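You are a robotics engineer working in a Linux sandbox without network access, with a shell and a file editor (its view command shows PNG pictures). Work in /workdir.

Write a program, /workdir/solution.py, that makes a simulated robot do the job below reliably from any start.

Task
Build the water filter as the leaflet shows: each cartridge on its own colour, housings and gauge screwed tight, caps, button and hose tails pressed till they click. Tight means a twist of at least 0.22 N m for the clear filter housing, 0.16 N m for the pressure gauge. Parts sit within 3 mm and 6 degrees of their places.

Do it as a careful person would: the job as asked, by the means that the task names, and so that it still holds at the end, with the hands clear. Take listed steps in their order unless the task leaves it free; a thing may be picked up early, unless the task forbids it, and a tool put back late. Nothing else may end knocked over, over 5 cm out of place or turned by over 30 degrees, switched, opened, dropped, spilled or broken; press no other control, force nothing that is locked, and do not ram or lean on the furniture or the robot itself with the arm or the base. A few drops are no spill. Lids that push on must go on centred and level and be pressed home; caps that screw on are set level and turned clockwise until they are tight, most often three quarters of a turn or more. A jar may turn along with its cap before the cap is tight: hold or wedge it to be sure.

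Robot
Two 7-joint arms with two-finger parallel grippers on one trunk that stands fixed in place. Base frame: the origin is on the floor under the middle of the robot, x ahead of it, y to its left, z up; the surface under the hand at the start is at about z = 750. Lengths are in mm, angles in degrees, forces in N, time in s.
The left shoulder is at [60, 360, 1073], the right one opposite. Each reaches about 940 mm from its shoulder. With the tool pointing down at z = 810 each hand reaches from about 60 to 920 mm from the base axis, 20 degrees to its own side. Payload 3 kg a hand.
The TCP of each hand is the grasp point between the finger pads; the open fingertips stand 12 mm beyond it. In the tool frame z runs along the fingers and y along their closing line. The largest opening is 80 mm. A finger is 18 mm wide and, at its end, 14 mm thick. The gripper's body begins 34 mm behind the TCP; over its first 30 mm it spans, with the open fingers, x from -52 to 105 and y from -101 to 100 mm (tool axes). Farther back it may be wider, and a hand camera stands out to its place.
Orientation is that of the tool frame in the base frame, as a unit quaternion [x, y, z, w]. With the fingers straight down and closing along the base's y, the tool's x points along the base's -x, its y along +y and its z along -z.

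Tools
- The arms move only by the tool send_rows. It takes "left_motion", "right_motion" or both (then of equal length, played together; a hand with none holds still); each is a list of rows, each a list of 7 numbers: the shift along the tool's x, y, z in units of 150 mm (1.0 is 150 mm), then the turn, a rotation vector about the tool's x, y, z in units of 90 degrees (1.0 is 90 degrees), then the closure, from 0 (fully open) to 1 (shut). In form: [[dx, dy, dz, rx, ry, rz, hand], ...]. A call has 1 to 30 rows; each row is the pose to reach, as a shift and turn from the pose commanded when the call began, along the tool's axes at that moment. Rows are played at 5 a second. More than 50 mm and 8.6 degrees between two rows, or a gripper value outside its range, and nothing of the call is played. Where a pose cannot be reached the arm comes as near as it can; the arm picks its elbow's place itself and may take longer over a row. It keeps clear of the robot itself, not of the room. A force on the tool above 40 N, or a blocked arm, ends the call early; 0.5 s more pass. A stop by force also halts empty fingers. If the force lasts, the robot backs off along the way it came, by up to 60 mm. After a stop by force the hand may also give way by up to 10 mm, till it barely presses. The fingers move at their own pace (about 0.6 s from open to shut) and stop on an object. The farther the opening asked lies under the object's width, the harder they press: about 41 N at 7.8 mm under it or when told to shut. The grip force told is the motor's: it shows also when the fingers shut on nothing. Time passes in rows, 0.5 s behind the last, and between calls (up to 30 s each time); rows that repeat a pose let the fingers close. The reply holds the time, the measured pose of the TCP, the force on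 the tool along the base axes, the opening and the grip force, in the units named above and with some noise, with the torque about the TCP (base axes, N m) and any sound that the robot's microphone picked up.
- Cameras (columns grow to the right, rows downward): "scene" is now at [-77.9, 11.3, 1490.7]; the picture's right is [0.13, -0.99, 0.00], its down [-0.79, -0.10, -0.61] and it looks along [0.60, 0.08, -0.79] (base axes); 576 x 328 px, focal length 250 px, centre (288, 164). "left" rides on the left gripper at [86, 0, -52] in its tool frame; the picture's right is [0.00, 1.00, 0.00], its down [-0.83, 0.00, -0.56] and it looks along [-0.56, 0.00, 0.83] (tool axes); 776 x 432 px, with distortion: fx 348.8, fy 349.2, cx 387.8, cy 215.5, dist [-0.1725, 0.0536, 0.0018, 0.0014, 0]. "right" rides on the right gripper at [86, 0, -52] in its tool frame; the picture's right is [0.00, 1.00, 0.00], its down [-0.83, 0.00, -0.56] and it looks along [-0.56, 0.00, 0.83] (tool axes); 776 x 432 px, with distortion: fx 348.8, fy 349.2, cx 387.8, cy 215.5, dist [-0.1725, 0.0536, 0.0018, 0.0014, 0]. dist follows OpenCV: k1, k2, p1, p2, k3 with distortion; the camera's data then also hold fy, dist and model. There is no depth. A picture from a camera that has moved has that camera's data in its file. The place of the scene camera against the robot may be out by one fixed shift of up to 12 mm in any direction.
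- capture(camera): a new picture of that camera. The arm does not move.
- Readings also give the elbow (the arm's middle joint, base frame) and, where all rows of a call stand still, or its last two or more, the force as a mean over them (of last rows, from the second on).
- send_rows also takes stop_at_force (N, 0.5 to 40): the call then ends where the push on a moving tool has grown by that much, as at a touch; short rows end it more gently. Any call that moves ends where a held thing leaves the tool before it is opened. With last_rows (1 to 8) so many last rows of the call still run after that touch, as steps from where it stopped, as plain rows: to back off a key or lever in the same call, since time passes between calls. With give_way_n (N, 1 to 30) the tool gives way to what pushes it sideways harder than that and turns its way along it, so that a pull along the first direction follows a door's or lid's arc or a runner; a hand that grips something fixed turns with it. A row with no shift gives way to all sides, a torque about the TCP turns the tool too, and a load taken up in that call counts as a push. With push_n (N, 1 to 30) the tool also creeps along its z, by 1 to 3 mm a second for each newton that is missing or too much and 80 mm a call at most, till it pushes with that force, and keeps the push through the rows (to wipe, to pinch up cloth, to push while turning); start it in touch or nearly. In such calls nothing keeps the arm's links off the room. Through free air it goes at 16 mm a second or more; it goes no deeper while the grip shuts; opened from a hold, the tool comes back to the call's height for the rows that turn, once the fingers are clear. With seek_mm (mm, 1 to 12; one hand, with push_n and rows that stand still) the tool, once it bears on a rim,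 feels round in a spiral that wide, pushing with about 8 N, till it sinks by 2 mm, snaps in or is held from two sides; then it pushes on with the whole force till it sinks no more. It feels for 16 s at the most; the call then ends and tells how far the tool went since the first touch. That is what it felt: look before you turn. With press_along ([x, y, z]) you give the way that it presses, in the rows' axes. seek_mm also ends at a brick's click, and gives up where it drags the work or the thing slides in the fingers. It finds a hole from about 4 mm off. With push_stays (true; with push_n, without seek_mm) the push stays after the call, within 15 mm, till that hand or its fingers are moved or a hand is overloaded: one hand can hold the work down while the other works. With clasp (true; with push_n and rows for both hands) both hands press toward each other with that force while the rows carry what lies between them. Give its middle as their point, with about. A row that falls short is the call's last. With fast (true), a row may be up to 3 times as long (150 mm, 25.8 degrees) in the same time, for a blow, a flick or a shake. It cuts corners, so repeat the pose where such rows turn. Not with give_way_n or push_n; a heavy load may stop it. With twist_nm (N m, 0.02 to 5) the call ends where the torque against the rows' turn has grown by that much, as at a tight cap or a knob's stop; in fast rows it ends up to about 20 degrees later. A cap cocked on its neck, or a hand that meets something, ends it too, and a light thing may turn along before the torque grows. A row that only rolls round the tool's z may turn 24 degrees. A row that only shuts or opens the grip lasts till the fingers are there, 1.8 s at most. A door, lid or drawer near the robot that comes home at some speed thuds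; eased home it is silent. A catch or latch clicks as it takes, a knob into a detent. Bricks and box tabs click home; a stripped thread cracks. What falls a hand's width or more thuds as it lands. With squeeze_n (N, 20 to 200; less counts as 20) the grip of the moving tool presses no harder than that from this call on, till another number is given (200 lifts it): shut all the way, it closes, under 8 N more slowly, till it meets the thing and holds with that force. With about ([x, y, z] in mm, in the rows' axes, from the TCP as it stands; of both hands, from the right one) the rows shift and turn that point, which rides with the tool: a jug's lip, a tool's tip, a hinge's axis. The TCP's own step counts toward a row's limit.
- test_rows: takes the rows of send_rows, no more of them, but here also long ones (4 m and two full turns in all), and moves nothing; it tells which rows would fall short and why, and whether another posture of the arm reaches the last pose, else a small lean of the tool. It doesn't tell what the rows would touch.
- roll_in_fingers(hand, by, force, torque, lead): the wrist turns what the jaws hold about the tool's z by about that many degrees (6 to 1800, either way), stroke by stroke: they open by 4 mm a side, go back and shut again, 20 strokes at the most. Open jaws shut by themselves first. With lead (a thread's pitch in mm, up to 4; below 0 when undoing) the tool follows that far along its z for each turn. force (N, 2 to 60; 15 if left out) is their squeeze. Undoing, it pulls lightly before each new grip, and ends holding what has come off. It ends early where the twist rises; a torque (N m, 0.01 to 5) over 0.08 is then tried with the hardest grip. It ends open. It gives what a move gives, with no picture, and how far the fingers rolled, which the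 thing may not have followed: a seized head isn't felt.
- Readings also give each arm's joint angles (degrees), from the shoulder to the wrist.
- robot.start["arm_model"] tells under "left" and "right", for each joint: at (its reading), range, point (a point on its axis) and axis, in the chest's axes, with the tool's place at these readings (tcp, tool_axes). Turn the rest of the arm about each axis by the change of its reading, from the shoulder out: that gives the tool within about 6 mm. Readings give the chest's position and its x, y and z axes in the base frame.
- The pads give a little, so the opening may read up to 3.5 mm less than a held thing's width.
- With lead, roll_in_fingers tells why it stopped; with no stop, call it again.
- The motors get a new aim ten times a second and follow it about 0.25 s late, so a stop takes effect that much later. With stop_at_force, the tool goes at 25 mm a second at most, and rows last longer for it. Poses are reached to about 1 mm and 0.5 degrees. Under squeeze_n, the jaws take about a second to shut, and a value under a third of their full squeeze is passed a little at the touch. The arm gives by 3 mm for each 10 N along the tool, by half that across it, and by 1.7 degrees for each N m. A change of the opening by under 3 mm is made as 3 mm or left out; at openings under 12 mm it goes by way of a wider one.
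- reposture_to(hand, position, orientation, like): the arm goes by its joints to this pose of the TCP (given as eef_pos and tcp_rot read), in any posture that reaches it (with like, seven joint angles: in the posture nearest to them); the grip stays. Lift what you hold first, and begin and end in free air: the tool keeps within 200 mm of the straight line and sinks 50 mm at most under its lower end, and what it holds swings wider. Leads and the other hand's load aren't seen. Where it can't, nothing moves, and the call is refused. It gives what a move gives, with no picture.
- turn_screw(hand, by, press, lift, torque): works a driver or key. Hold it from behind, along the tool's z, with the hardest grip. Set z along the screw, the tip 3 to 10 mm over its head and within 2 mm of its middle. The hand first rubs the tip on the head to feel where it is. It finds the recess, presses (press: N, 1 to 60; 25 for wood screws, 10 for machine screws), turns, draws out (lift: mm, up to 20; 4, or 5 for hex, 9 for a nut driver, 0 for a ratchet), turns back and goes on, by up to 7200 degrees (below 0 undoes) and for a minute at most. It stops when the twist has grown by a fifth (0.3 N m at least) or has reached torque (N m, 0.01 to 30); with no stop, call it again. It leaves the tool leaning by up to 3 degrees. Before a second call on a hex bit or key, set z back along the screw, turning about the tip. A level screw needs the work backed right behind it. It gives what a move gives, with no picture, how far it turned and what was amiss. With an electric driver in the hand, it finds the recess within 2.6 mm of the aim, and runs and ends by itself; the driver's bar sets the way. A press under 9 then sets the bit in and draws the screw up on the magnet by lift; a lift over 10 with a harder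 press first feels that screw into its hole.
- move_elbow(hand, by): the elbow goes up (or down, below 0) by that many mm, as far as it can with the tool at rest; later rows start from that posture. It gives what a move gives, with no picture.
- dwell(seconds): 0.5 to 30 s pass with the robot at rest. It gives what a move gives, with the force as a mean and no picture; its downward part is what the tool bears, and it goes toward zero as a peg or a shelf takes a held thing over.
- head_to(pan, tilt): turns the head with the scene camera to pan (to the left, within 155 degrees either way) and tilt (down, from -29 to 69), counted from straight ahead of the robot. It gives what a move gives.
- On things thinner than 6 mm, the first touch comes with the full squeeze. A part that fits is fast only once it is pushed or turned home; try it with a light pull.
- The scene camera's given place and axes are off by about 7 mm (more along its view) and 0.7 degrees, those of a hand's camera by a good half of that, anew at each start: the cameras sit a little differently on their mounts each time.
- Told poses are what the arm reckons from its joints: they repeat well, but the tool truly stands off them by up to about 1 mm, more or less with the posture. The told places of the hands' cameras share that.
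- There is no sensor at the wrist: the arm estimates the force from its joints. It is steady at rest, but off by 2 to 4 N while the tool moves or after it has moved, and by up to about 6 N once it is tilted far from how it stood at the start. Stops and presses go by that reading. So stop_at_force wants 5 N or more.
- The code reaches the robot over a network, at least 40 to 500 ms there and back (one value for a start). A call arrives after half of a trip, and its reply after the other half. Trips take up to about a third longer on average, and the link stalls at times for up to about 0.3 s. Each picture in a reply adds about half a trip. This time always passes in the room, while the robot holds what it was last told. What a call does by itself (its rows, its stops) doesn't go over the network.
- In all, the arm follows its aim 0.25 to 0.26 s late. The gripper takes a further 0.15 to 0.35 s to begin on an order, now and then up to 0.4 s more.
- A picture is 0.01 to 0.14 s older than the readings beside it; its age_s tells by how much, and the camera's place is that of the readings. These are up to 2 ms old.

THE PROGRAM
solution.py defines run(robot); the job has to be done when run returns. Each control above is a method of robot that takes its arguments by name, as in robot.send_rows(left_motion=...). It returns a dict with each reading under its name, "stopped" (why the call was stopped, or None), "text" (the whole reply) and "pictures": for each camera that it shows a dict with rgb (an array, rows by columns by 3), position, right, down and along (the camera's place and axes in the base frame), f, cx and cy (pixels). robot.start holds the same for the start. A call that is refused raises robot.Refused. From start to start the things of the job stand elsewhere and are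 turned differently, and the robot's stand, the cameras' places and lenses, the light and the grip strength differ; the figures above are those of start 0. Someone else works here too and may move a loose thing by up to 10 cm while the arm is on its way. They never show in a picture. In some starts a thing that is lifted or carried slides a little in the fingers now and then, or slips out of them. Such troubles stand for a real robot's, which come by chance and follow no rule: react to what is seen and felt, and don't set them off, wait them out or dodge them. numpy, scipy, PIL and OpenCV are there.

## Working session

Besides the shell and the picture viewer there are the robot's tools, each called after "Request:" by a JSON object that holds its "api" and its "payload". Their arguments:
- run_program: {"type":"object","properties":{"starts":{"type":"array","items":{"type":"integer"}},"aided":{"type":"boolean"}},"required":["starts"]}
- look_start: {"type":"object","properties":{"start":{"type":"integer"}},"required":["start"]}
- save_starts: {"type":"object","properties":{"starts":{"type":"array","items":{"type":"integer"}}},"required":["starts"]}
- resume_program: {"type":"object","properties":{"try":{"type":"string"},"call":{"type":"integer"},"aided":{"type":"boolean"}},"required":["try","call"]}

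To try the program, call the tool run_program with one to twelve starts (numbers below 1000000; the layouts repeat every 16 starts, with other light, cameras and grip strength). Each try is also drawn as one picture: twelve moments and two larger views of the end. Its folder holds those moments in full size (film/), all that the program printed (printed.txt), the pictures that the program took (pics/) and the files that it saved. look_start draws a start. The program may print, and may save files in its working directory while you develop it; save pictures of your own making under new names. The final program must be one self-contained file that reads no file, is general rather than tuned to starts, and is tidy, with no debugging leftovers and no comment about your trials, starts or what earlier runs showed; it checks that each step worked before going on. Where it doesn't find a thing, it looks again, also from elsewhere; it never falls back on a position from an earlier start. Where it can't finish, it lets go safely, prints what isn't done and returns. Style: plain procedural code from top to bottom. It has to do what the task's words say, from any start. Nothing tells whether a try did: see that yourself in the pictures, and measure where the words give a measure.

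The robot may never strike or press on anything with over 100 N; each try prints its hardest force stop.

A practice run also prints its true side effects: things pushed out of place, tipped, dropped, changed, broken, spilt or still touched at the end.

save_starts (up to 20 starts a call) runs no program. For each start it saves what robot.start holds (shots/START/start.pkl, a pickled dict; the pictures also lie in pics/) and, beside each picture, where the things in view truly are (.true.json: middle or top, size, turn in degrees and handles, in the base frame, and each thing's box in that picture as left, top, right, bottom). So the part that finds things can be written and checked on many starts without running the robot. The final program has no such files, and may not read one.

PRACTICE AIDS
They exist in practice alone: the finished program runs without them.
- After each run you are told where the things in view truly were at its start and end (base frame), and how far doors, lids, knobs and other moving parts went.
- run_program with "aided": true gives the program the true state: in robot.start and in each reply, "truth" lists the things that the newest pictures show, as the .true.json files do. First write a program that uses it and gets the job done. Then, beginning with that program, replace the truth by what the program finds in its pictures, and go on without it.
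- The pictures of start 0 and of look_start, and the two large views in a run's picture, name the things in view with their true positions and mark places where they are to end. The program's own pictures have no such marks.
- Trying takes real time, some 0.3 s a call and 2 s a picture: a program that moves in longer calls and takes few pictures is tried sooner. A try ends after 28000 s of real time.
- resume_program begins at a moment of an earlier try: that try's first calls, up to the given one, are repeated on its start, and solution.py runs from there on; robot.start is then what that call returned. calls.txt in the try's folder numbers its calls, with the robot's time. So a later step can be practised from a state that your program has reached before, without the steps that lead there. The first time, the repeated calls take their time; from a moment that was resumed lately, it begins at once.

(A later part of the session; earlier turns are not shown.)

Request:
{"api": "run_program", "payload": {"starts": [288,289,290,291,292,293,294,295,300,301,302,303]}}

```text
start 288: the program ran to its end; ended at 1499 s after 679 calls; force stops 0; side effects: none; picture: runs/031_start288/film.png
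truly, at the start (base frame, mm): blue filter base middle [564.0, 43.0, 790.0], turned 95.0 degrees; red sealing ring middle [398.0, -250.0, 772.0], turned -90.0 degrees; white sediment cartridge middle [423.0, 427.0, 810.0], turned 132.0 degrees; red sealing ring middle [490.0, -250.0, 772.0], turned -90.0 degrees; black carbon cartridge middle [601.0, 307.0, 810.0], turned -173.0 degrees; red sealing ring middle [582.0, -250.0, 772.0], turned -90.0 degrees; orange resin cartridge middle [418.0, 19.0, 810.0], turned 58.0 degrees; brass hose tail middle [434.0, -84.0, 766.0], turned -46.0 degrees; brass hose tail middle [333.0, -34.0, 761.0], turned -178.0 degrees; yellow air vent button middle [386.0, 319.0, 766.0], turned 132.0 degrees; pressure gauge middle [337.0, -332.0, 766.0], turned 172.0 degrees; green end cap middle [493.0, -142.0, 764.0], turned -58.0 degrees; green end cap middle [367.0, -102.0, 764.0], turned 37.0 degrees; green end cap middle [663.0, -138.0, 757.0], turned 153.0 degrees; clear filter housing middle [354.0, 384.0, 784.0], turned -15.0 degrees; clear filter housing middle [374.0, 119.0, 784.0], turned -124.0 degrees
truly, at the end (base frame, mm): blue filter base middle [565.0, 41.0, 790.0], turned 96.0 degrees; red sealing ring middle [535.0, 123.0, 790.0], turned -59.0 degrees; white sediment cartridge middle [552.0, -46.0, 856.0], turned 131.0 degrees; red sealing ring middle [543.0, 38.0, 790.0], turned -84.0 degrees; black carbon cartridge middle [544.0, 39.0, 856.0], turned -173.0 degrees; red sealing ring middle [551.0, -46.0, 790.0], turned -89.0 degrees; orange resin cartridge middle [536.0, 123.0, 856.0], turned 58.0 degrees; brass hose tail middle [597.0, 152.0, 806.0], turned 91.0 degrees; brass hose tail middle [618.0, -63.0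, 806.0], turned -111.0 degrees; yellow air vent button middle [603.0, 87.0, 796.0], turned 103.0 degrees; pressure gauge middle [611.0, 2.0, 802.0], turned 133.0 degrees; green end cap middle [552.0, -46.0, 909.0], turned -60.0 degrees; green end cap middle [544.0, 39.0, 909.0], turned 36.0 degrees; green end cap middle [536.0, 123.0, 909.0], turned 152.0 degrees; clear filter housing middle [552.0, -46.0, 868.0], turned -138.0 degrees; clear filter housing middle [535.0, 123.0, 868.0], turned -35.0 degrees
The water filter is built.

start 289: the program ran to its end; ended at 1164 s after 451 calls; force stops 0; side effects: none; picture: runs/031_start289/film.png
truly, at the start (base frame, mm): blue filter base middle [698.0, 3.0, 789.0], turned 87.0 degrees; red sealing ring middle [486.0, -343.0, 772.0], turned -91.0 degrees; white sediment cartridge middle [571.0, 193.0, 810.0], turned -9.0 degrees; red sealing ring middle [578.0, -345.0, 772.0], turned -91.0 degrees; black carbon cartridge middle [701.0, 192.0, 810.0], turned 42.0 degrees; red sealing ring middle [670.0, -347.0, 772.0], turned -91.0 degrees; orange resin cartridge middle [449.0, 211.0, 810.0], turned 144.0 degrees; brass hose tail middle [580.0, 72.0, 766.0], turned 59.0 degrees; brass hose tail middle [503.0, 10.0, 766.0], turned 149.0 degrees; yellow air vent button middle [519.0, -194.0, 766.0], turned -16.0 degrees; pressure gauge middle [506.0, -75.0, 772.0], turned 164.0 degrees; green end cap middle [436.0, 78.0, 763.0], turned 64.0 degrees; green end cap middle [586.0, -209.0, 764.0], turned 21.0 degrees; green end cap middle [692.0, -191.0, 764.0], turned -113.0 degrees; clear filter housing middle [470.0, 345.0, 783.0], turned -10.0 degrees; clear filter housing middle [583.0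, 326.0, 784.0], turned 104.0 degrees
truly, at the end (base frame, mm): blue filter base middle [694.0, -4.0, 789.0], turned 89.0 degrees; red sealing ring middle [687.0, 85.0, 800.0], turned 95.0 degrees; white sediment cartridge middle [571.0, 193.0, 810.0], turned -9.0 degrees; red sealing ring middle [673.0, -4.0, 790.0], turned -85.0 degrees; black carbon cartridge middle [609.0, 505.0, 803.0], turned 42.0 degrees; red sealing ring middle [672.0, -90.0, 790.0], turned -86.0 degrees; orange resin cartridge middle [449.0, 210.0, 810.0], turned 144.0 degrees; brass hose tail middle [739.0, 103.0, 803.0], turned -27.0 degrees; brass hose tail middle [737.0, -113.0, 803.0], turned 118.0 degrees; yellow air vent button middle [738.0, 38.0, 794.0], turned -13.0 degrees; pressure gauge middle [737.0, -47.0, 800.0], turned -119.0 degrees; green end cap middle [435.0, 78.0, 762.0], turned 64.0 degrees; green end cap middle [586.0, -209.0, 764.0], turned 21.0 degrees; green end cap middle [692.0, -192.0, 764.0], turned -113.0 degrees; clear filter housing middle [469.0, 346.0, 783.0], turned -10.0 degrees; clear filter housing middle [583.0, 326.0, 784.0], turned 104.0 degrees
Trying again because the tail has slipped.
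Trying again because the ring has slipped.
Trying again because no hand can get at the ring.
Trying again because no hand can get at the ring.
Trying again because the fingers did not get the ring.
Trying again because the fingers did not get the ring.
Trying again because the fingers did not get the ring.
Trying again because the fingers did not get the ring.
Trying again because the fingers did not get the ring.
Trying again because the fingers did not get the ring.
Trying again because the fingers did not get the ring.
Trying again because the fingers did not get the ring.
Trying again because the fingers did not get the ring.
Trying again because the fingers did not get the ring.
Stopped because the fingers did not get the ring. Not done: ring (orange), white (white), black (black), orange (orange), cap (white), cap (black), cap (orange), housing (white), housing (black), housing (orange)

start 290: the program ran to its end; ended at 1377 s after 656 calls; force stops 0; side effects: none; picture: runs/031_start290/film.png
truly, at the start (base frame, mm): blue filter base middle [525.0, 12.0, 790.0], turned -91.0 degrees; red sealing ring middle [390.0, -297.0, 772.0], turned -91.0 degrees; white sediment cartridge middle [540.0, 351.0, 810.0], turned -83.0 degrees; red sealing ring middle [482.0, -298.0, 772.0], turned -91.0 degrees; black carbon cartridge middle [653.0, 174.0, 803.0], turned 50.0 degrees; red sealing ring middle [574.0, -298.0, 772.0], turned -91.0 degrees; orange resin cartridge middle [540.0, 202.0, 810.0], turned 25.0 degrees; brass hose tail middle [359.0, 280.0, 766.0], turned 53.0 degrees; brass hose tail middle [417.0, -134.0, 766.0], turned 47.0 degrees; yellow air vent button middle [431.0, 170.0, 766.0], turned 169.0 degrees;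 pressure gauge middle [414.0, -57.0, 772.0], turned -146.0 degrees; green end cap middle [336.0, -21.0, 763.0], turned 94.0 degrees; green end cap middle [443.0, -177.0, 764.0], turned 54.0 degrees; green end cap middle [660.0, -206.0, 757.0], turned -16.0 degrees; clear filter housing middle [362.0, 72.0, 784.0], turned 55.0 degrees; clear filter housing middle [455.0, 357.0, 784.0], turned -17.0 degrees
truly, at the end (base frame, mm): blue filter base middle [527.0, 11.0, 790.0], turned -90.0 degrees; red sealing ring middle [547.0, -74.0, 790.0], turned -89.0 degrees; white sediment cartridge middle [548.0, 96.0, 856.0], turned -82.0 degrees; red sealing ring middle [547.0, 10.0, 790.0], turned -89.0 degrees; black carbon cartridge middle [547.0, 10.0, 856.0], turned 51.0 degrees; red sealing ring middle [547.0, 95.0, 790.0], turned -116.0 degrees; orange resin cartridge middle [547.0, -74.0, 856.0], turned 26.0 degrees; brass hose tail middle [484.0, 119.0, 806.0], turned -103.0 degrees; brass hose tail middle [483.0, -97.0, 806.0], turned 91.0 degrees; yellow air vent button middle [483.0, -32.0, 796.0], turned 168.0 degrees; pressure gauge middle [484.0, 53.0, 802.0], turned 19.0 degrees; green end cap middle [547.0, -74.0, 909.0], turned -69.0 degrees; green end cap middle [547.0, 10.0, 909.0], turned 55.0 degrees; green end cap middle [548.0, 96.0, 909.0], turned -15.0 degrees; clear filter housing middle [548.0, 96.0, 868.0], turned -71.0 degrees; clear filter housing middle [548.0, 11.0, 868.0], turned 109.0 degrees
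Trying again because the tail has slipped.
Trying again because the gauge has slipped.
The water filter is built.

start 291: the program ran to its end; ended at 2998 s after 1161 calls; force stops 1, the hardest at 40 N; side effects: filter housing on the floor; picture: runs/031_start291/film.png
truly, at the start (base frame, mm): blue filter base middle [528.0, 74.0, 790.0], turned -91.0 degrees; red sealing ring middle [405.0, -297.0, 772.0], turned -90.0 degrees; white sediment cartridge middle [533.0, 250.0, 810.0], turned -88.0 degrees; red sealing ring middle [497.0, -298.0, 772.0], turned -90.0 degrees; black carbon cartridge middle [640.0, 255.0, 810.0], turned -176.0 degrees; red sealing ring middle [589.0, -298.0, 772.0], turned -90.0 degrees; orange resin cartridge middle [413.0, 143.0, 810.0], turned -113.0 degrees; brass hose tail middle [386.0, 25.0, 766.0], turned 116.0 degrees; brass hose tail middle [433.0, 74.0, 766.0], turned 148.0 degrees; pressure gauge middle [331.0, -106.0, 764.0], turned -96.0 degrees; green end cap middle [364.0, -193.0, 764.0], turned -124.0 degrees; green end cap middle [419.0, -60.0, 764.0], turned 6.0 degrees; green end cap middle [721.0, -228.0, 757.0], turned 158.0 degrees; clear filter housing middle [371.0, 317.0, 785.0], turned 33.0 degrees; clear filter housing middle [500.0, 378.0, 784.0], turned 82.0 degrees; clear filter housing middle [643.0, 380.0, 784.0], turned -27.0 degrees
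truly, at the end (base frame, mm): blue filter base middle [529.0, 74.0, 790.0], turned -92.0 degrees; red sealing ring middle [546.0, -12.0, 790.0], turned -71.0 degrees; white sediment cartridge middle [553.0, 159.0, 856.0], turned -89.0 degrees; red sealing ring middle [549.0, 74.0, 790.0], turned -90.0 degrees; black carbon cartridge middle [549.0, 74.0, 856.0], turned -177.0 degrees; red sealing ring middle [553.0, 158.0, 790.0], turned 2.0 degrees; orange resin cartridge middle [546.0, -12.0, 856.0], turned -109.0 degrees; brass hose tail middle [490.0, 184.0, 806.0], turned -153.0 degrees; brass hose tail middle [482.0, -32.0, 806.0], turned -93.0 degrees; yellow air vent button middle [484.0, 33.0, 796.0], turned 99.0 degrees; pressure gauge middle [487.0, 118.0, 802.0], turned -53.0 degrees; green end cap middle [546.0, -12.0, 909.0], turned -124.0 degrees; clear filter housing middle [553.0, 159.0, 868.0], turned 61.0 degrees; clear filter housing middle [550.0, 74.0, 868.0], turned 84.0 degrees; clothes peg jaw middle [550.0, -679.0, 860.0], turned to -0.0 degrees (shut 0.0, open 18.0); clothes peg middle [561.0, -679.0, 860.0], turned -89.0 degrees
truly, parts that move: clothes peg jaw turns from 0 (shut) to 18 (open) degrees: -0 at the start, -0 to -0 on the way, -0 at the end
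Trying again because the housing has slipped.
Trying again because the housing is not to be seen.
Trying again because the housing is not to be seen.
Trying again because the housing is not to be seen.
Trying again because the housing is not to be seen.
Trying again because the housing is not to be seen.
Trying again because the housing is not to be seen.
Trying again because the housing is not to be seen.
Trying again because the housing is not to be seen.
Trying again because the housing is not to be seen.
Trying again because the housing is not to be seen.
Trying again because the housing is not to be seen.
Trying again because the housing is not to be seen.
Stopped because no hand can get at the housing. Not done: housing (orange)

start 292: the program ran to its end; ended at 1683 s after 677 calls; force stops 1, the hardest at 40 N; side effects: none; picture: runs/031_start292/film.png
truly, at the start (base frame, mm): blue filter base middle [530.0, 110.0, 790.0], turned -90.0 degrees; red sealing ring middle [398.0, -200.0, 772.0], turned -90.0 degrees; white sediment cartridge middle [497.0, 547.0, 766.0], turned -5.0 degrees; red sealing ring middle [490.0, -200.0, 772.0], turned -90.0 degrees; black carbon cartridge middle [703.0, 411.0, 767.0], turned -84.0 degrees; red sealing ring middle [582.0, -200.0, 772.0], turned -90.0 degrees; orange resin cartridge middle [407.0, 9.0, 810.0], turned -169.0 degrees; brass hose tail middle [405.0, 115.0, 766.0], turned 29.0 degrees; brass hose tail middle [461.0, -54.0, 766.0], turned -86.0 degrees; yellow air vent button middle [335.0, 376.0, 758.0], turned 143.0 degrees; pressure gauge middle [351.0, 78.0, 772.0], turned -135.0 degrees; green end cap middle [413.0, -55.0, 764.0], turned -162.0 degrees; green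 end cap middle [332.0, -16.0, 757.0], turned 157.0 degrees; green end cap middle [668.0, -181.0, 757.0], turned -5.0 degrees; clear filter housing middle [327.0, 614.0, 777.0], turned -79.0 degrees; clear filter housing middle [325.0, 219.0, 781.0], turned -127.0 degrees
truly, at the end (base frame, mm): blue filter base middle [531.0, 108.0, 790.0], turned -90.0 degrees; red sealing ring middle [553.0, 23.0, 790.0], turned -91.0 degrees; white sediment cartridge middle [553.0, 194.0, 856.0], turned -180.0 degrees; black carbon cartridge middle [552.0, 109.0, 856.0], turned -117.0 degrees; orange resin cartridge middle [552.0, 23.0, 856.0], turned -169.0 degrees; brass hose tail middle [489.0, 216.0, 806.0], turned -92.0 degrees; brass hose tail middle [488.0, 0.0, 806.0], turned -120.0 degrees; yellow air vent button middle [488.0, 66.0, 796.0], turned 144.0 degrees; pressure gauge middle [488.0, 151.0, 802.0], turned -135.0 degrees; green end cap middle [552.0, 109.0, 909.0], turned -4.0 degrees; clear filter housing middle [552.0, 23.0, 868.0], turned -162.0 degrees; clear filter housing middle [552.0, 108.0, 868.0], turned -80.0 degrees; clear filter housing middle [552.0, 193.0, 868.0], turned -161.0 degrees; clothes peg jaw middle [550.0, -579.0, 860.0], turned to -0.0 degrees (shut 0.0, open 18.0); clothes peg middle [561.0, -579.0, 860.0], turned -89.0 degrees; clothes peg middle [549.0, -668.0, 860.0], turned -85.0 degrees
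truly, parts that move: clothes peg jaw turns from 0 (shut) to 18 (open) degrees: -0 at the start, -0 to -0 on the way, -0 at the end
The water filter is built.

start 293: the program ran to its end; ended at 1399 s after 687 calls; force stops 0; side effects: none; picture: runs/031_start293/film.png
truly, at the start (base frame, mm): blue filter base middle [481.0, 51.0, 790.0], turned -78.0 degrees; red sealing ring middle [353.0, -289.0, 772.0], turned -90.0 degrees; white sediment cartridge middle [450.0, 255.0, 810.0], turned 104.0 degrees; red sealing ring middle [445.0, -290.0, 772.0], turned -90.0 degrees; black carbon cartridge middle [565.0, 258.0, 810.0], turned -7.0 degrees; red sealing ring middle [537.0, -290.0, 772.0], turned -90.0 degrees; orange resin cartridge middle [398.0, 268.0, 810.0], turned -13.0 degrees; brass hose tail middle [330.0, 189.0, 766.0], turned -82.0 degrees; brass hose tail middle [333.0, 117.0, 766.0], turned -98.0 degrees; pressure gauge middle [380.0, -151.0, 772.0], turned 86.0 degrees; green end cap middle [329.0, -134.0, 764.0], turned -172.0 degrees; green end cap middle [467.0, -149.0, 764.0], turned 166.0 degrees; green end cap middle [597.0, -200.0, 762.0], turned 164.0 degrees; clear filter housing middle [322.0, 340.0, 784.0], turned 12.0 degrees; clear filter housing middle [431.0, 403.0, 783.0], turned 40.0 degrees; clear filter housing middle [529.0, 380.0, 784.0], turned -22.0 degrees
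truly, at the end (base frame, mm): blue filter base middle [481.0, 52.0, 790.0], turned -78.0 degrees; red sealing ring middle [519.0, -26.0, 790.0], turned -91.0 degrees; white sediment cartridge middle [484.0, 140.0, 856.0], turned 103.0 degrees; red sealing ring middle [501.0, 56.0, 790.0], turned -59.0 degrees; black carbon cartridge middle [501.0, 57.0, 856.0], turned -7.0 degrees; orange resin cartridge middle [520.0, -27.0, 856.0], turned -13.0 degrees; brass hose tail middle [461.0, -62.0, 806.0], turned -118.0 degrees; yellow air vent button middle [448.0, 2.0, 796.0], turned 113.0 degrees; pressure gauge middle [430.0, 85.0, 802.0], turned 86.0 degrees; green end cap middle [520.0, -27.0, 909.0], turned -47.0 degrees; clear filter housing middle [519.0, -26.0, 868.0], turned -73.0 degrees; clear filter housing middle [502.0, 57.0, 868.0], turned 107.0 degrees; clear filter housing middle [484.0, 140.0, 868.0], turned 108.0 degrees; clothes peg jaw middle [500.0, -679.0, 860.0], turned to -0.0 degrees (shut 0.0, open 18.0); clothes peg middle [511.0, -679.0, 860.0], turned -89.0 degrees; clothes peg jaw middle [539.0, -679.0, 860.0], turned to -0.0 degrees (shut 0.0, open 18.0)
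truly, parts that move: clothes peg jaw turns from 0 (shut) to 18 (open) degrees: -0 at the start, -0 to -0 on the way, -0 at the end; clothes peg jaw turns from 0 (shut) to 18 (open) degrees: -0 at the start, -0 to -0 on the way, -0 at the end; clothes peg jaw turns from 0 (shut) to 18 (open) degrees: -0 at the start, -0 to -0 on the way, -0 at the end
The water filter is built.

start 294: the program ran to its end; ended at 1274 s after 606 calls; force stops 0; side effects: none; picture: runs/031_start294/film.png
truly, at the start (base frame, mm): blue filter base middle [680.0, 60.0, 790.0], turned -90.0 degrees; red sealing ring middle [548.0, -250.0, 772.0], turned -90.0 degrees; white sediment cartridge middle [565.0, 217.0, 810.0], turned 163.0 degrees; red sealing ring middle [640.0, -250.0, 772.0], turned -90.0 degrees; black carbon cartridge middle [803.0, 290.0, 803.0], turned -12.0 degrees; red sealing ring middle [732.0, -250.0, 772.0], turned -90.0 degrees; orange resin cartridge middle [558.0, 305.0, 810.0], turned -145.0 degrees; brass hose tail middle [605.0, -140.0, 766.0], turned -17.0 degrees; yellow air vent button middle [485.0, -118.0, 762.0], turned 35.0 degrees; pressure gauge middle [532.0, 52.0, 772.0], turned 72.0 degrees; green end cap middle [552.0, -8.0, 764.0], turned -151.0 degrees; green end cap middle [572.0, -85.0, 764.0], turned 38.0 degrees; green end cap middle [716.0, -118.0, 764.0], turned -79.0 degrees; clear filter housing middle [641.0, 265.0, 833.0], turned -173.0 degrees; clear filter housing middle [536.0, 134.0, 785.0], turned -55.0 degrees; clear filter housing middle [853.0, 370.0, 777.0], turned -49.0 degrees
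truly, at the end (base frame, mm): blue filter base middle [681.0, 60.0, 790.0], turned -89.0 degrees; red sealing ring middle [701.0, 145.0, 790.0], turned -103.0 degrees; white sediment cartridge middle [701.0, 145.0, 856.0], turned 165.0 degrees; red sealing ring middle [702.0, 61.0, 790.0], turned -72.0 degrees; black carbon cartridge middle [702.0, 60.0, 856.0], turned -12.0 degrees; red sealing ring middle [704.0, -26.0, 790.0], turned -90.0 degrees; orange resin cartridge middle [703.0, -25.0, 856.0], turned -145.0 degrees; brass hose tail middle [640.0, -49.0, 806.0], turned 88.0 degrees; yellow air vent button middle [639.0, 16.0, 796.0], turned 28.0 degrees; pressure gauge middle [637.0, 101.0, 802.0], turned 73.0 degrees; green end cap middle [702.0, 60.0, 909.0], turned 37.0 degrees; green end cap middle [703.0, -25.0, 909.0], turned -79.0 degrees; clear filter housing middle [701.0, 145.0, 868.0], turned -178.0 degrees; clear filter housing middle [702.0, 60.0, 868.0], turned -80.0 degrees; clear filter housing middle [703.0, -25.0, 868.0], turned -24.0 degrees
truly, parts that move: clothes peg jaw turns from 0 (shut) to 18 (open) degrees: -0 at the start, -0 to -0 on the way, -0 at the end; tumble dryer water tank slides from 0 (shut) to 200 (open) mm: 0 at the start, 0 to 0 on the way, 0 at the end
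The water filter is built.

start 295: the program ran to its end; ended at 1652 s after 733 calls; force stops 0; side effects: none; picture: runs/031_start295/film.png
truly, at the start (base frame, mm): blue filter base middle [530.0, 10.0, 790.0], turned -90.0 degrees; red sealing ring middle [398.0, -300.0, 772.0], turned -90.0 degrees; white sediment cartridge middle [541.0, 197.0, 810.0], turned 154.0 degrees; red sealing ring middle [490.0, -300.0, 772.0], turned -90.0 degrees; black carbon cartridge middle [613.0, 224.0, 810.0], turned -163.0 degrees; red sealing ring middle [582.0, -300.0, 772.0], turned -90.0 degrees; orange resin cartridge middle [503.0, 294.0, 810.0], turned -145.0 degrees; brass hose tail middle [360.0, 256.0, 766.0], turned -177.0 degrees; brass hose tail middle [418.0, 215.0, 766.0], turned -45.0 degrees; yellow air vent button middle [326.0, 83.0, 760.0], turned -84.0 degrees; pressure gauge middle [415.0, -9.0, 772.0], turned 50.0 degrees; green end cap middle [372.0, -96.0, 764.0], turned -49.0 degrees; green end cap middle [508.0, -154.0, 764.0], turned 71.0 degrees; green end cap middle [663.0, -236.0, 757.0], turned 101.0 degrees; clear filter housing middle [396.0, 393.0, 783.0], turned 36.0 degrees; clear filter housing middle [411.0, 79.0, 785.0], turned -152.0 degrees
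truly, at the end (base frame, mm): blue filter base middle [532.0, 9.0, 790.0], turned -90.0 degrees; red sealing ring middle [552.0, -75.0, 790.0], turned -90.0 degrees; white sediment cartridge middle [554.0, 94.0, 856.0], turned 154.0 degrees; red sealing ring middle [553.0, 9.0, 790.0], turned -87.0 degrees; black carbon cartridge middle [552.0, 9.0, 856.0], turned -163.0 degrees; red sealing ring middle [553.0, 94.0, 790.0], turned -46.0 degrees; orange resin cartridge middle [552.0, -76.0, 856.0], turned -145.0 degrees; brass hose tail middle [490.0, 117.0, 806.0], turned -106.0 degrees; brass hose tail middle [488.0, -99.0, 806.0], turned -119.0 degrees; yellow air vent button middle [489.0, -33.0, 796.0], turned -88.0 degrees; pressure gauge middle [489.0, 52.0, 802.0], turned 49.0 degrees; green end cap middle [552.0, 9.0, 909.0], turned -49.0 degrees; green end cap middle [552.0, -76.0, 909.0], turned 71.0 degrees; green end cap middle [554.0, 94.0, 909.0], turned 102.0 degrees; clear filter housing middle [553.0, 9.0, 868.0], turned 108.0 degrees; clear filter housing middle [553.0, 94.0, 868.0], turned -153.0 degrees
Trying again because the fingers did not get the gauge.
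The water filter is built.

start 300: the program ran to its end; ended at 1458 s after 671 calls; force stops 1, the hardest at 40 N; side effects: none; picture: runs/031_start300/film.png
truly, at the start (base frame, mm): blue filter base middle [537.0, 19.0, 790.0], turned -89.0 degrees; red sealing ring middle [410.0, -294.0, 772.0], turned -89.0 degrees; white sediment cartridge middle [512.0, 256.0, 810.0], turned -178.0 degrees; red sealing ring middle [502.0, -292.0, 772.0], turned -89.0 degrees; black carbon cartridge middle [632.0, 188.0, 810.0], turned -79.0 degrees; red sealing ring middle [594.0, -290.0, 772.0], turned -89.0 degrees; orange resin cartridge middle [499.0, 206.0, 810.0], turned 1.0 degrees; brass hose tail middle [458.0, 204.0, 766.0], turned -68.0 degrees; brass hose tail middle [417.0, 154.0, 766.0], turned -47.0 degrees; pressure gauge middle [332.0, -220.0, 764.0], turned -3.0 degrees; green end cap middle [367.0, -145.0, 764.0], turned -115.0 degrees; green end cap middle [404.0, -193.0, 764.0], turned 146.0 degrees; green end cap middle [605.0, -178.0, 764.0], turned -165.0 degrees; clear filter housing middle [414.0, 356.0, 784.0], turned -99.0 degrees; clear filter housing middle [367.0, 41.0, 784.0], turned -146.0 degrees; clear filter housing middle [617.0, 276.0, 784.0], turned -78.0 degrees
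truly, at the end (base frame, mm): blue filter base middle [538.0, 17.0, 790.0], turned -90.0 degrees; red sealing ring middle [558.0, -68.0, 790.0], turned -72.0 degrees; white sediment cartridge middle [560.0, 102.0, 856.0], turned -179.0 degrees; red sealing ring middle [559.0, 18.0, 790.0], turned -89.0 degrees; black carbon cartridge middle [560.0, 17.0, 856.0], turned -79.0 degrees; red sealing ring middle [560.0, 102.0, 790.0], turned -49.0 degrees; orange resin cartridge middle [559.0, -68.0, 856.0], turned 1.0 degrees; brass hose tail middle [495.0, -90.0, 806.0], turned -119.0 degrees; yellow air vent button middle [495.0, -25.0, 796.0], turned -77.0 degrees; pressure gauge middle [496.0, 60.0, 802.0], turned -5.0 degrees; green end cap middle [559.0, -68.0, 909.0], turned -115.0 degrees; clear filter housing middle [559.0, -68.0, 868.0], turned 130.0 degrees; clear filter housing middle [559.0, 17.0, 868.0], turned -95.0 degrees; clear filter housing middle [560.0, 102.0, 868.0], turned 64.0 degrees; clothes peg jaw middle [550.0, -679.0, 860.0], turned to -0.0 degrees (shut 0.0, open 18.0); clothes peg middle [561.0, -679.0, 860.0], turned -89.0 degrees
truly, parts that move: clothes peg jaw turns from 0 (shut) to 18 (open) degrees: -0 at the start, -0 to -0 on the way, -0 at the end
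The water filter is built.

start 301: the program ran to its end; ended at 1770 s after 771 calls; force stops 1, the hardest at 40 N; side effects: none; picture: runs/031_start301/film.png
truly, at the start (base frame, mm): blue filter base middle [499.0, -47.0, 790.0], turned -73.0 degrees; red sealing ring middle [348.0, -350.0, 772.0], turned -90.0 degrees; white sediment cartridge middle [398.0, 217.0, 810.0], turned 180.0 degrees; red sealing ring middle [440.0, -350.0, 772.0], turned -90.0 degrees; black carbon cartridge middle [497.0, 395.0, 767.0], turned 179.0 degrees; red sealing ring middle [532.0, -350.0, 772.0], turned -90.0 degrees; orange resin cartridge middle [314.0, -109.0, 810.0], turned 37.0 degrees; brass hose tail middle [293.0, 214.0, 764.0], turned -174.0 degrees; brass hose tail middle [333.0, 22.0, 766.0], turned 57.0 degrees; pressure gauge middle [412.0, -229.0, 772.0], turned -7.0 degrees; green end cap middle [487.0, -228.0, 764.0], turned 119.0 degrees; green end cap middle [280.0, -38.0, 757.0], turned -143.0 degrees; green end cap middle [610.0, -251.0, 757.0], turned 158.0 degrees; clear filter housing middle [310.0, 286.0, 784.0], turned 55.0 degrees; clear filter housing middle [347.0, 104.0, 784.0], turned 101.0 degrees; clear filter housing middle [519.0, 206.0, 785.0], turned -54.0 degrees
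truly, at the end (base frame, mm): blue filter base middle [500.0, -47.0, 790.0], turned -73.0 degrees; red sealing ring middle [545.0, -121.0, 790.0], turned -92.0 degrees; white sediment cartridge middle [495.0, 40.0, 856.0], turned 180.0 degrees; red sealing ring middle [521.0, -41.0, 790.0], turned -89.0 degrees; black carbon cartridge middle [519.0, -41.0, 856.0], turned 41.0 degrees; red sealing ring middle [494.0, 40.0, 790.0], turned -87.0 degrees; orange resin cartridge middle [546.0, -122.0, 856.0], turned 38.0 degrees; brass hose tail middle [491.0, -163.0, 806.0], turned -133.0 degrees; yellow air vent button middle [472.0, -101.0, 796.0], turned -90.0 degrees; pressure gauge middle [446.0, -19.0, 802.0], turned -7.0 degrees; green end cap middle [546.0, -122.0, 909.0], turned -142.0 degrees; clear filter housing middle [495.0, 40.0, 868.0], turned -117.0 degrees; clear filter housing middle [520.0, -41.0, 868.0], turned -95.0 degrees; clear filter housing middle [546.0, -122.0, 868.0], turned 49.0 degrees; clothes peg jaw middle [500.0, -729.0, 860.0], turned to -0.0 degrees (shut 0.0, open 18.0); clothes peg middle [511.0, -729.0, 860.0], turned -89.0 degrees
truly, parts that move: clothes peg jaw turns from 0 (shut) to 18 (open) degrees: -0 at the start, -0 to -0 on the way, -0 at the end
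Trying again because the tail does not click.
Trying again because the fingers did not get the cap.
The water filter is built.

start 302: the program ran to its end; ended at 1402 s after 646 calls; force stops 0; side effects: none; picture: runs/031_start302/film.png
truly, at the start (base frame, mm): blue filter base middle [480.0, 60.0, 790.0], turned -90.0 degrees; red sealing ring middle [348.0, -250.0, 772.0], turned -90.0 degrees; white sediment cartridge middle [440.0, 272.0, 810.0], turned -90.0 degrees; red sealing ring middle [440.0, -250.0, 772.0], turned -90.0 degrees; black carbon cartridge middle [607.0, 210.0, 803.0], turned 68.0 degrees; red sealing ring middle [532.0, -250.0, 772.0], turned -90.0 degrees; orange resin cartridge middle [383.0, 268.0, 810.0], turned 13.0 degrees; brass hose tail middle [451.0, 473.0, 758.0], turned -120.0 degrees; brass hose tail middle [308.0, 88.0, 766.0], turned 29.0 degrees; pressure gauge middle [343.0, 205.0, 772.0], turned 28.0 degrees; green end cap middle [290.0, -108.0, 763.0], turned 105.0 degrees; green end cap middle [299.0, -166.0, 764.0], turned 44.0 degrees; green end cap middle [563.0, -133.0, 764.0], turned 128.0 degrees; clear filter housing middle [308.0, 308.0, 785.0], turned -27.0 degrees; clear filter housing middle [465.0, 343.0, 785.0], turned -28.0 degrees; clear filter housing middle [623.0, 379.0, 777.0], turned 112.0 degrees
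truly, at the end (base frame, mm): blue filter base middle [488.0, 60.0, 790.0], turned -91.0 degrees; red sealing ring middle [507.0, -25.0, 790.0], turned -89.0 degrees; white sediment cartridge middle [510.0, 145.0, 856.0], turned -90.0 degrees; red sealing ring middle [509.0, 59.0, 790.0], turned -80.0 degrees; black carbon cartridge middle [509.0, 60.0, 856.0], turned 69.0 degrees; orange resin cartridge middle [508.0, -25.0, 856.0], turned 14.0 degrees; brass hose tail middle [444.0, -48.0, 806.0], turned -153.0 degrees; brass hose tail middle [446.0, 168.0, 806.0], turned -108.0 degrees; yellow air vent button middle [444.0, 18.0, 796.0], turned 90.0 degrees; pressure gauge middle [445.0, 103.0, 802.0], turned 42.0 degrees; green end cap middle [508.0, -25.0, 909.0], turned 108.0 degrees; clear filter housing middle [508.0, -25.0, 868.0], turned -50.0 degrees; clear filter housing middle [509.0, 145.0, 868.0], turned 59.0 degrees; clear filter housing middle [509.0, 60.0, 868.0], turned 107.0 degrees; clothes peg jaw middle [500.0, -629.0, 860.0], turned to -0.0 degrees (shut 0.0, open 18.0); clothes peg middle [511.0, -629.0, 860.0], turned -89.0 degrees
truly, parts that move: clothes peg jaw turns from 0 (shut) to 18 (open) degrees: -0 at the start, -0 to -0 on the way, -0 at the end
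Trying again because the housing is not where it was.
The water filter is built.

start 303: the program ran to its end; ended at 1729 s after 665 calls; force stops 0; side effects: none; picture: runs/031_start303/film.png
truly, at the start (base frame, mm): blue filter base middle [528.0, -99.0, 790.0], turned -1.0 degrees; red sealing ring middle [392.0, -388.0, 772.0], turned -90.0 degrees; white sediment cartridge middle [349.0, 14.0, 810.0], turned 104.0 degrees; red sealing ring middle [484.0, -389.0, 772.0], turned -90.0 degrees; black carbon cartridge middle [553.0, 160.0, 810.0], turned 22.0 degrees; red sealing ring middle [576.0, -389.0, 772.0], turned -90.0 degrees; orange resin cartridge middle [527.0, 255.0, 810.0], turned -168.0 degrees; yellow air vent button middle [526.0, -269.0, 766.0], turned 68.0 degrees; pressure gauge middle [345.0, 191.0, 772.0], turned -115.0 degrees; green end cap middle [373.0, -222.0, 764.0], turned -168.0 degrees; green end cap middle [484.0, -245.0, 764.0], turned -171.0 degrees; green end cap middle [653.0, -385.0, 757.0], turned 56.0 degrees; clear filter housing middle [356.0, 266.0, 784.0], turned -60.0 degrees; clear filter housing middle [453.0, 275.0, 833.0], turned -179.0 degrees; clear filter housing middle [564.0, 319.0, 777.0], turned 175.0 degrees; water filter leaflet middle [824.0, 2.0, 883.0], turned -79.0 degrees
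truly, at the end (base frame, mm): blue filter base middle [526.0, -98.0, 790.0], turned -1.0 degrees; red sealing ring middle [610.0, -79.0, 790.0], turned -93.0 degrees; white sediment cartridge middle [441.0, -76.0, 856.0], turned 103.0 degrees; red sealing ring middle [526.0, -78.0, 790.0], turned -90.0 degrees; black carbon cartridge middle [526.0, -77.0, 856.0], turned 21.0 degrees; red sealing ring middle [442.0, -75.0, 790.0], turned -92.0 degrees; orange resin cartridge middle [611.0, -79.0, 856.0], turned -168.0 degrees; brass hose tail middle [633.0, -143.0, 806.0], turned 154.0 degrees; brass hose tail middle [417.0, -139.0, 806.0], turned 91.0 degrees; yellow air vent button middle [567.0, -142.0, 796.0], turned 70.0 degrees; pressure gauge middle [482.0, -140.0, 802.0], turned -22.0 degrees; green end cap middle [611.0, -79.0, 909.0], turned -168.0 degrees; green end cap middle [526.0, -77.0, 909.0], turned -172.0 degrees; clear filter housing middle [526.0, -77.0, 868.0], turned -116.0 degrees; clear filter housing middle [441.0, -76.0, 868.0], turned 176.0 degrees; clear filter housing middle [611.0, -79.0, 868.0], turned 98.0 degrees
Trying again because the tail has slipped.
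Trying again because reposture_to was refused: it found no way there; nothing moved.
Trying again because the tail is not where it was.
The water filter is built.
```

```bash
cd /workdir; ls runs/031_start289 runs/031_start289/film; ls runs/031_start289/pics | wc -l; ls runs/031_start289/pics | tail -5; head -c 1500 runs/031_start289/calls.txt
```

```text
runs/031_start289:
calls.txt
film
film.png
pics
printed.txt
solution.py

runs/031_start289/film:
00_0s.png
01_43s.png
02_68s.png
03_144s.png
04_205s.png
05_261s.png
06_373s.png
07_465s.png
08_642s.png
09_895s.png
10_1001s.png
11_1164s.png
224
491_left.png
493_left.json
493_left.png
496_left.json
496_left.png
1 4.2 s send_rows
2 6.1 s reposture_to
3 9.0 s send_rows
4 9.2 s capture
5 13.1 s send_rows
6 13.4 s capture
7 16.6 s send_rows
8 16.9 s capture
9 21.6 s send_rows
10 21.8 s capture
11 27.1 s send_rows
12 27.3 s capture
13 30.7 s send_rows
14 31.0 s capture
15 34.6 s send_rows
16 34.9 s capture
17 38.5 s send_rows
18 38.7 s capture
19 42.5 s send_rows
20 44.0 s reposture_to
21 48.9 s send_rows
22 49.2 s capture
23 53.1 s send_rows
24 53.4 s capture
25 56.7 s send_rows
26 57.0 s capture
27 61.6 s send_rows
28 61.9 s capture
29 67.6 s send_rows
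30 67.9 s capture
31 71.7 s send_rows
32 72.0 s capture
33 75.6 s send_rows
34 75.9 s capture
35 79.5 s send_rows
36 79.8 s capture
37 113.3 s send_rows
38 121.1 s send_rows
39 122.1 s send_rows
40 122.4 s capture
41 126.8 s send_rows
42 128.1 s send_rows
43 128.4 s capture
44 130.4 s send_rows
45 135.2 s send_rows
46 135.5 s capture
47 138.4 s send_rows
48 138.7 s capture
49 141.7 s send_rows
50 143.7 s send_rows
51 145.5 s send_rows
52 147.3 s send_rows
53 148.7 s send_rows
54 150.6 s send_rows
55 152.0 s send_rows
56 160.7 s send_rows
57 162.6 s send_rows
58 162.9 s capture
59 167.1 s send_rows
60 168.5 s send_rows
61 168.8 s capture
62 170.8 s send_rows
63 178.3 s send_rows
64 180.4 s send_rows
65 185.7 s send_rows
66 185.9 s capture
67 188.3 s send_rows
68 188.6 s capture
69 193.3 s send_rows
70 194.6 s send_rows
71 195.8 s send_rows
72 198.0 s send_rows
73 198.3 s capture
74 204.7 s send_rows
75 210.3 s reposture_to
76 214.8 s send
```

View /workdir/runs/031_start289/film.png

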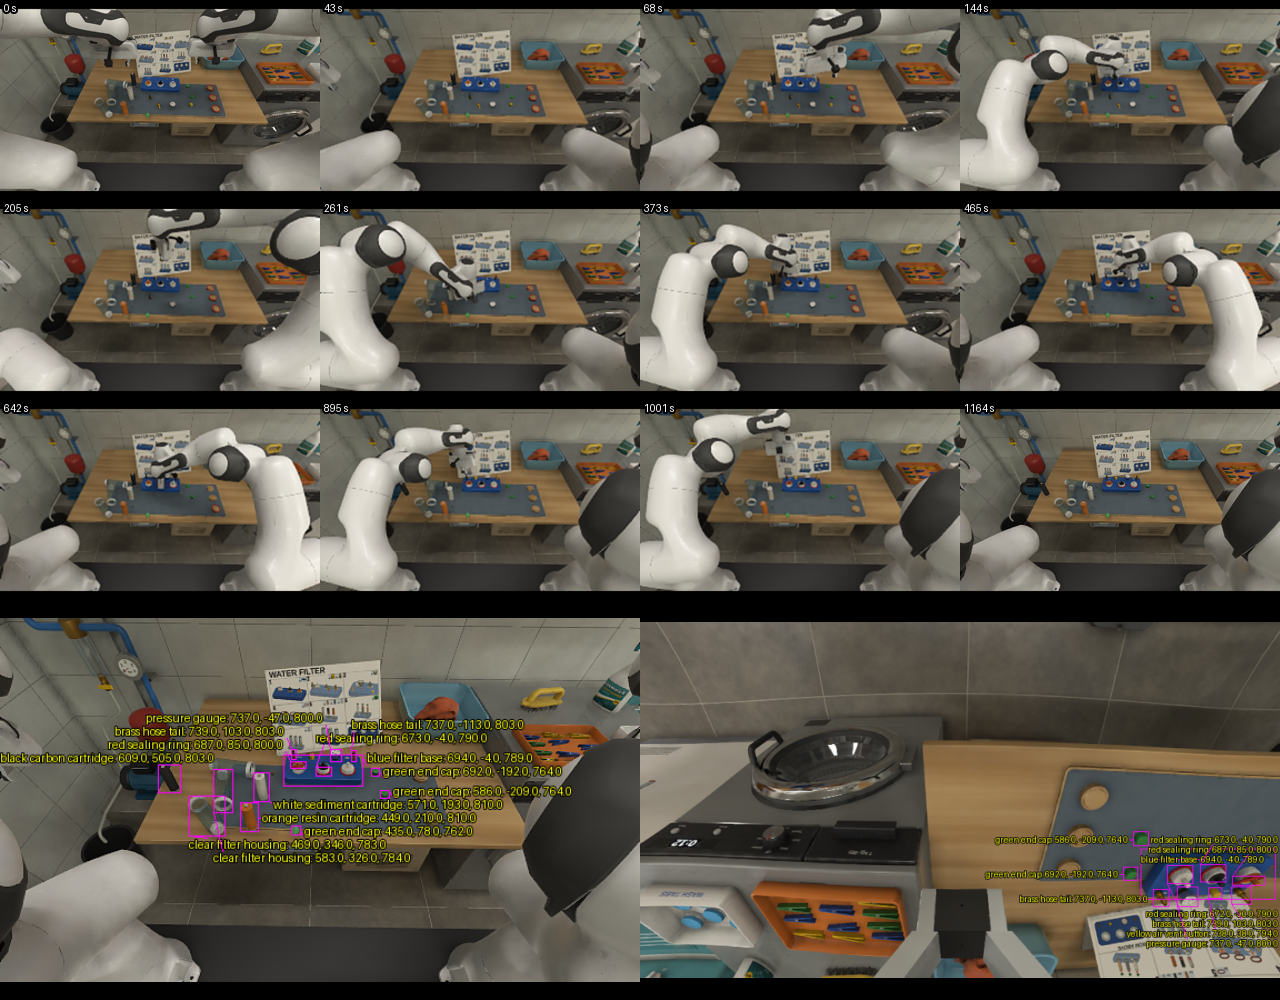

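```bash
cd /workdir; ls runs/031_start289/pics | grep png | tr '\n' ' '; echo; cat mont.py; sed -n 195,300p runs/031_start289/calls.txt | tr '\n' ';'
```

```text
000_left.png 000_right.png 000_scene.png 005_left.png 008_left.png 010_left.png 013_left.png 016_left.png 018_left.png 021_left.png 023_left.png 029_right.png 031_right.png 034_right.png 036_right.png 040_right.png 042_right.png 045_right.png 047_right.png 053_left.png 057_left.png 061_left.png 063_left.png 076_left.png 079_left.png 086_right.png 088_right.png 094_right.png 099_right.png 102_right.png 121_left.png 125_left.png 131_left.png 133_left.png 135_left.png 139_right.png 142_right.png 148_left.png 150_left.png 156_left.png 162_left.png 164_left.png 184_right.png 187_right.png 190_right.png 193_right.png 260_right.png 262_right.png 266_right.png 270_right.png 272_right.png 277_right.png 279_right.png 283_right.png 287_right.png 289_right.png 294_right.png 306_right.png 308_right.png 312_right.png 321_left.png 323_left.png 325_left.png 328_left.png 331_left.png 333_left.png 336_left.png 338_left.png 340_left.png 342_left.png 346_left.png 354_left.png 362_left.png 364_left.png 366_left.png 369_left.png 376_left.png 379_left.png 381_left.png 383_left.png 390_left.png 392_left.png 394_left.png 397_left.png 404_left.png 406_left.png 408_left.png 411_left.png 419_left.png 421_left.png 423_left.png 425_left.png 432_left.png 434_left.png 436_left.png 440_left.png 447_left.png 449_left.png 451_left.png 454_left.png 462_left.png 464_left.png 466_left.png 468_left.png 475_left.png 477_left.png 479_left.png 481_left.png 489_left.png 491_left.png 493_left.png 496_left.png 
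import sys,cv2,numpy as np
# mont.py out cols scale rot files...
out,cols,sc,rot=sys.argv[1],int(sys.argv[2]),float(sys.argv[3]),int(sys.argv[4])
ims=[]
for f in sys.argv[5:]:
    im=cv2.imread(f)
    if rot: im=im[::-1,::-1].copy()
    im=cv2.resize(im,None,fx=sc,fy=sc,interpolation=cv2.INTER_CUBIC if sc>1 else cv2.INTER_AREA)
    cv2.putText(im,f.split('/')[-1],(5,15),0,.5,(0,255,255),1)
    ims.append(im)
H=max(i.shape[0] for i in ims);W=max(i.shape[1] for i in ims)
ims=[cv2.copyMakeBorder(i,0,H-i.shape[0],0,W-i.shape[1],0) for i in ims]
while len(ims)%cols: ims.append(np.zeros_like(ims[0]))
cv2.imwrite(out,np.vstack([np.hstack(ims[i:i+cols]) for i in range(0,len(ims),cols)]))
195 503.8 s send_rows;196 505.7 s send_rows;197 511.2 s send_rows;198 512.8 s send_rows;199 515.1 s send_rows;200 516.3 s send_rows;201 518.1 s send_rows;202 522.6 s send_rows;203 524.6 s send_rows;204 526.7 s send_rows;205 528.0 s send_rows;206 529.9 s send_rows;207 534.2 s send_rows;208 536.0 s send_rows;209 538.2 s send_rows;210 539.4 s send_rows;211 541.3 s send_rows;212 546.1 s send_rows;213 547.5 s send_rows;214 549.5 s send_rows;215 550.7 s send_rows;216 552.4 s send_rows;217 553.4 s send_rows;218 554.3 s send_rows;219 555.7 s send_rows;220 557.5 s send_rows;221 557.8 s capture;222 564.0 s send_rows;223 564.2 s capture;224 568.4 s send_rows;225 569.6 s send_rows;226 571.7 s send_rows;227 572.0 s capture;228 574.0 s send_rows;229 578.1 s send_rows;230 578.4 s capture;231 581.7 s send_rows;232 582.0 s capture;233 584.1 s send_rows;234 585.8 s send_rows;235 587.8 s send_rows;236 589.2 s send_rows;237 589.5 s capture;238 595.0 s send_rows;239 595.3 s capture;240 599.5 s send_rows;241 600.7 s send_rows;242 602.1 s send_rows;243 602.4 s capture;244 604.3 s send_rows;245 609.3 s send_rows;246 609.5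 s capture;247 612.9 s send_rows;248 613.1 s capture;249 615.2 s send_rows;250 617.1 s send_rows;251 619.1 s send_rows;252 620.5 s send_rows;253 620.8 s capture;254 626.6 s send_rows;255 631.1 s send_rows;256 632.5 s send_rows;257 633.7 s send_rows;258 634.9 s send_rows;259 636.2 s send_rows;260 638.4 s send_rows;261 639.8 s send_rows;262 642.0 s send_rows;263 643.5 s send_rows;264 643.8 s capture;265 651.5 s send_rows;266 651.7 s capture;267 656.0 s send_rows;268 657.1 s send_rows;269 659.4 s send_rows;270 659.6 s capture;271 661.5 s send_rows;272 668.6 s send_rows;273 671.6 s send_rows;274 674.6 s send_rows;275 681.6 s send_rows;276 684.2 s send_rows;277 691.3 s send_rows;278 691.6 s capture;279 696.0 s send_rows;280 696.3 s capture;281 700.5 s send_rows;282 700.7 s capture;283 709.1 s send_rows;284 715.8 s send_rows;285 716.1 s capture;286 720.5 s send_rows;287 720.7 s capture;288 724.9 s send_rows;289 725.2 s capture;290 733.4 s send_rows;291 740.7 s send_rows;292 741.0 s capture;293 745.4 s send_rows;294 745.6 s capture;295 749.8 s send_rows;296 750.0 s capture;297 758.1 s send_rows;298 758.4 s capture;299 762.7 s send_rows;300 764.6 s send_rows;
```

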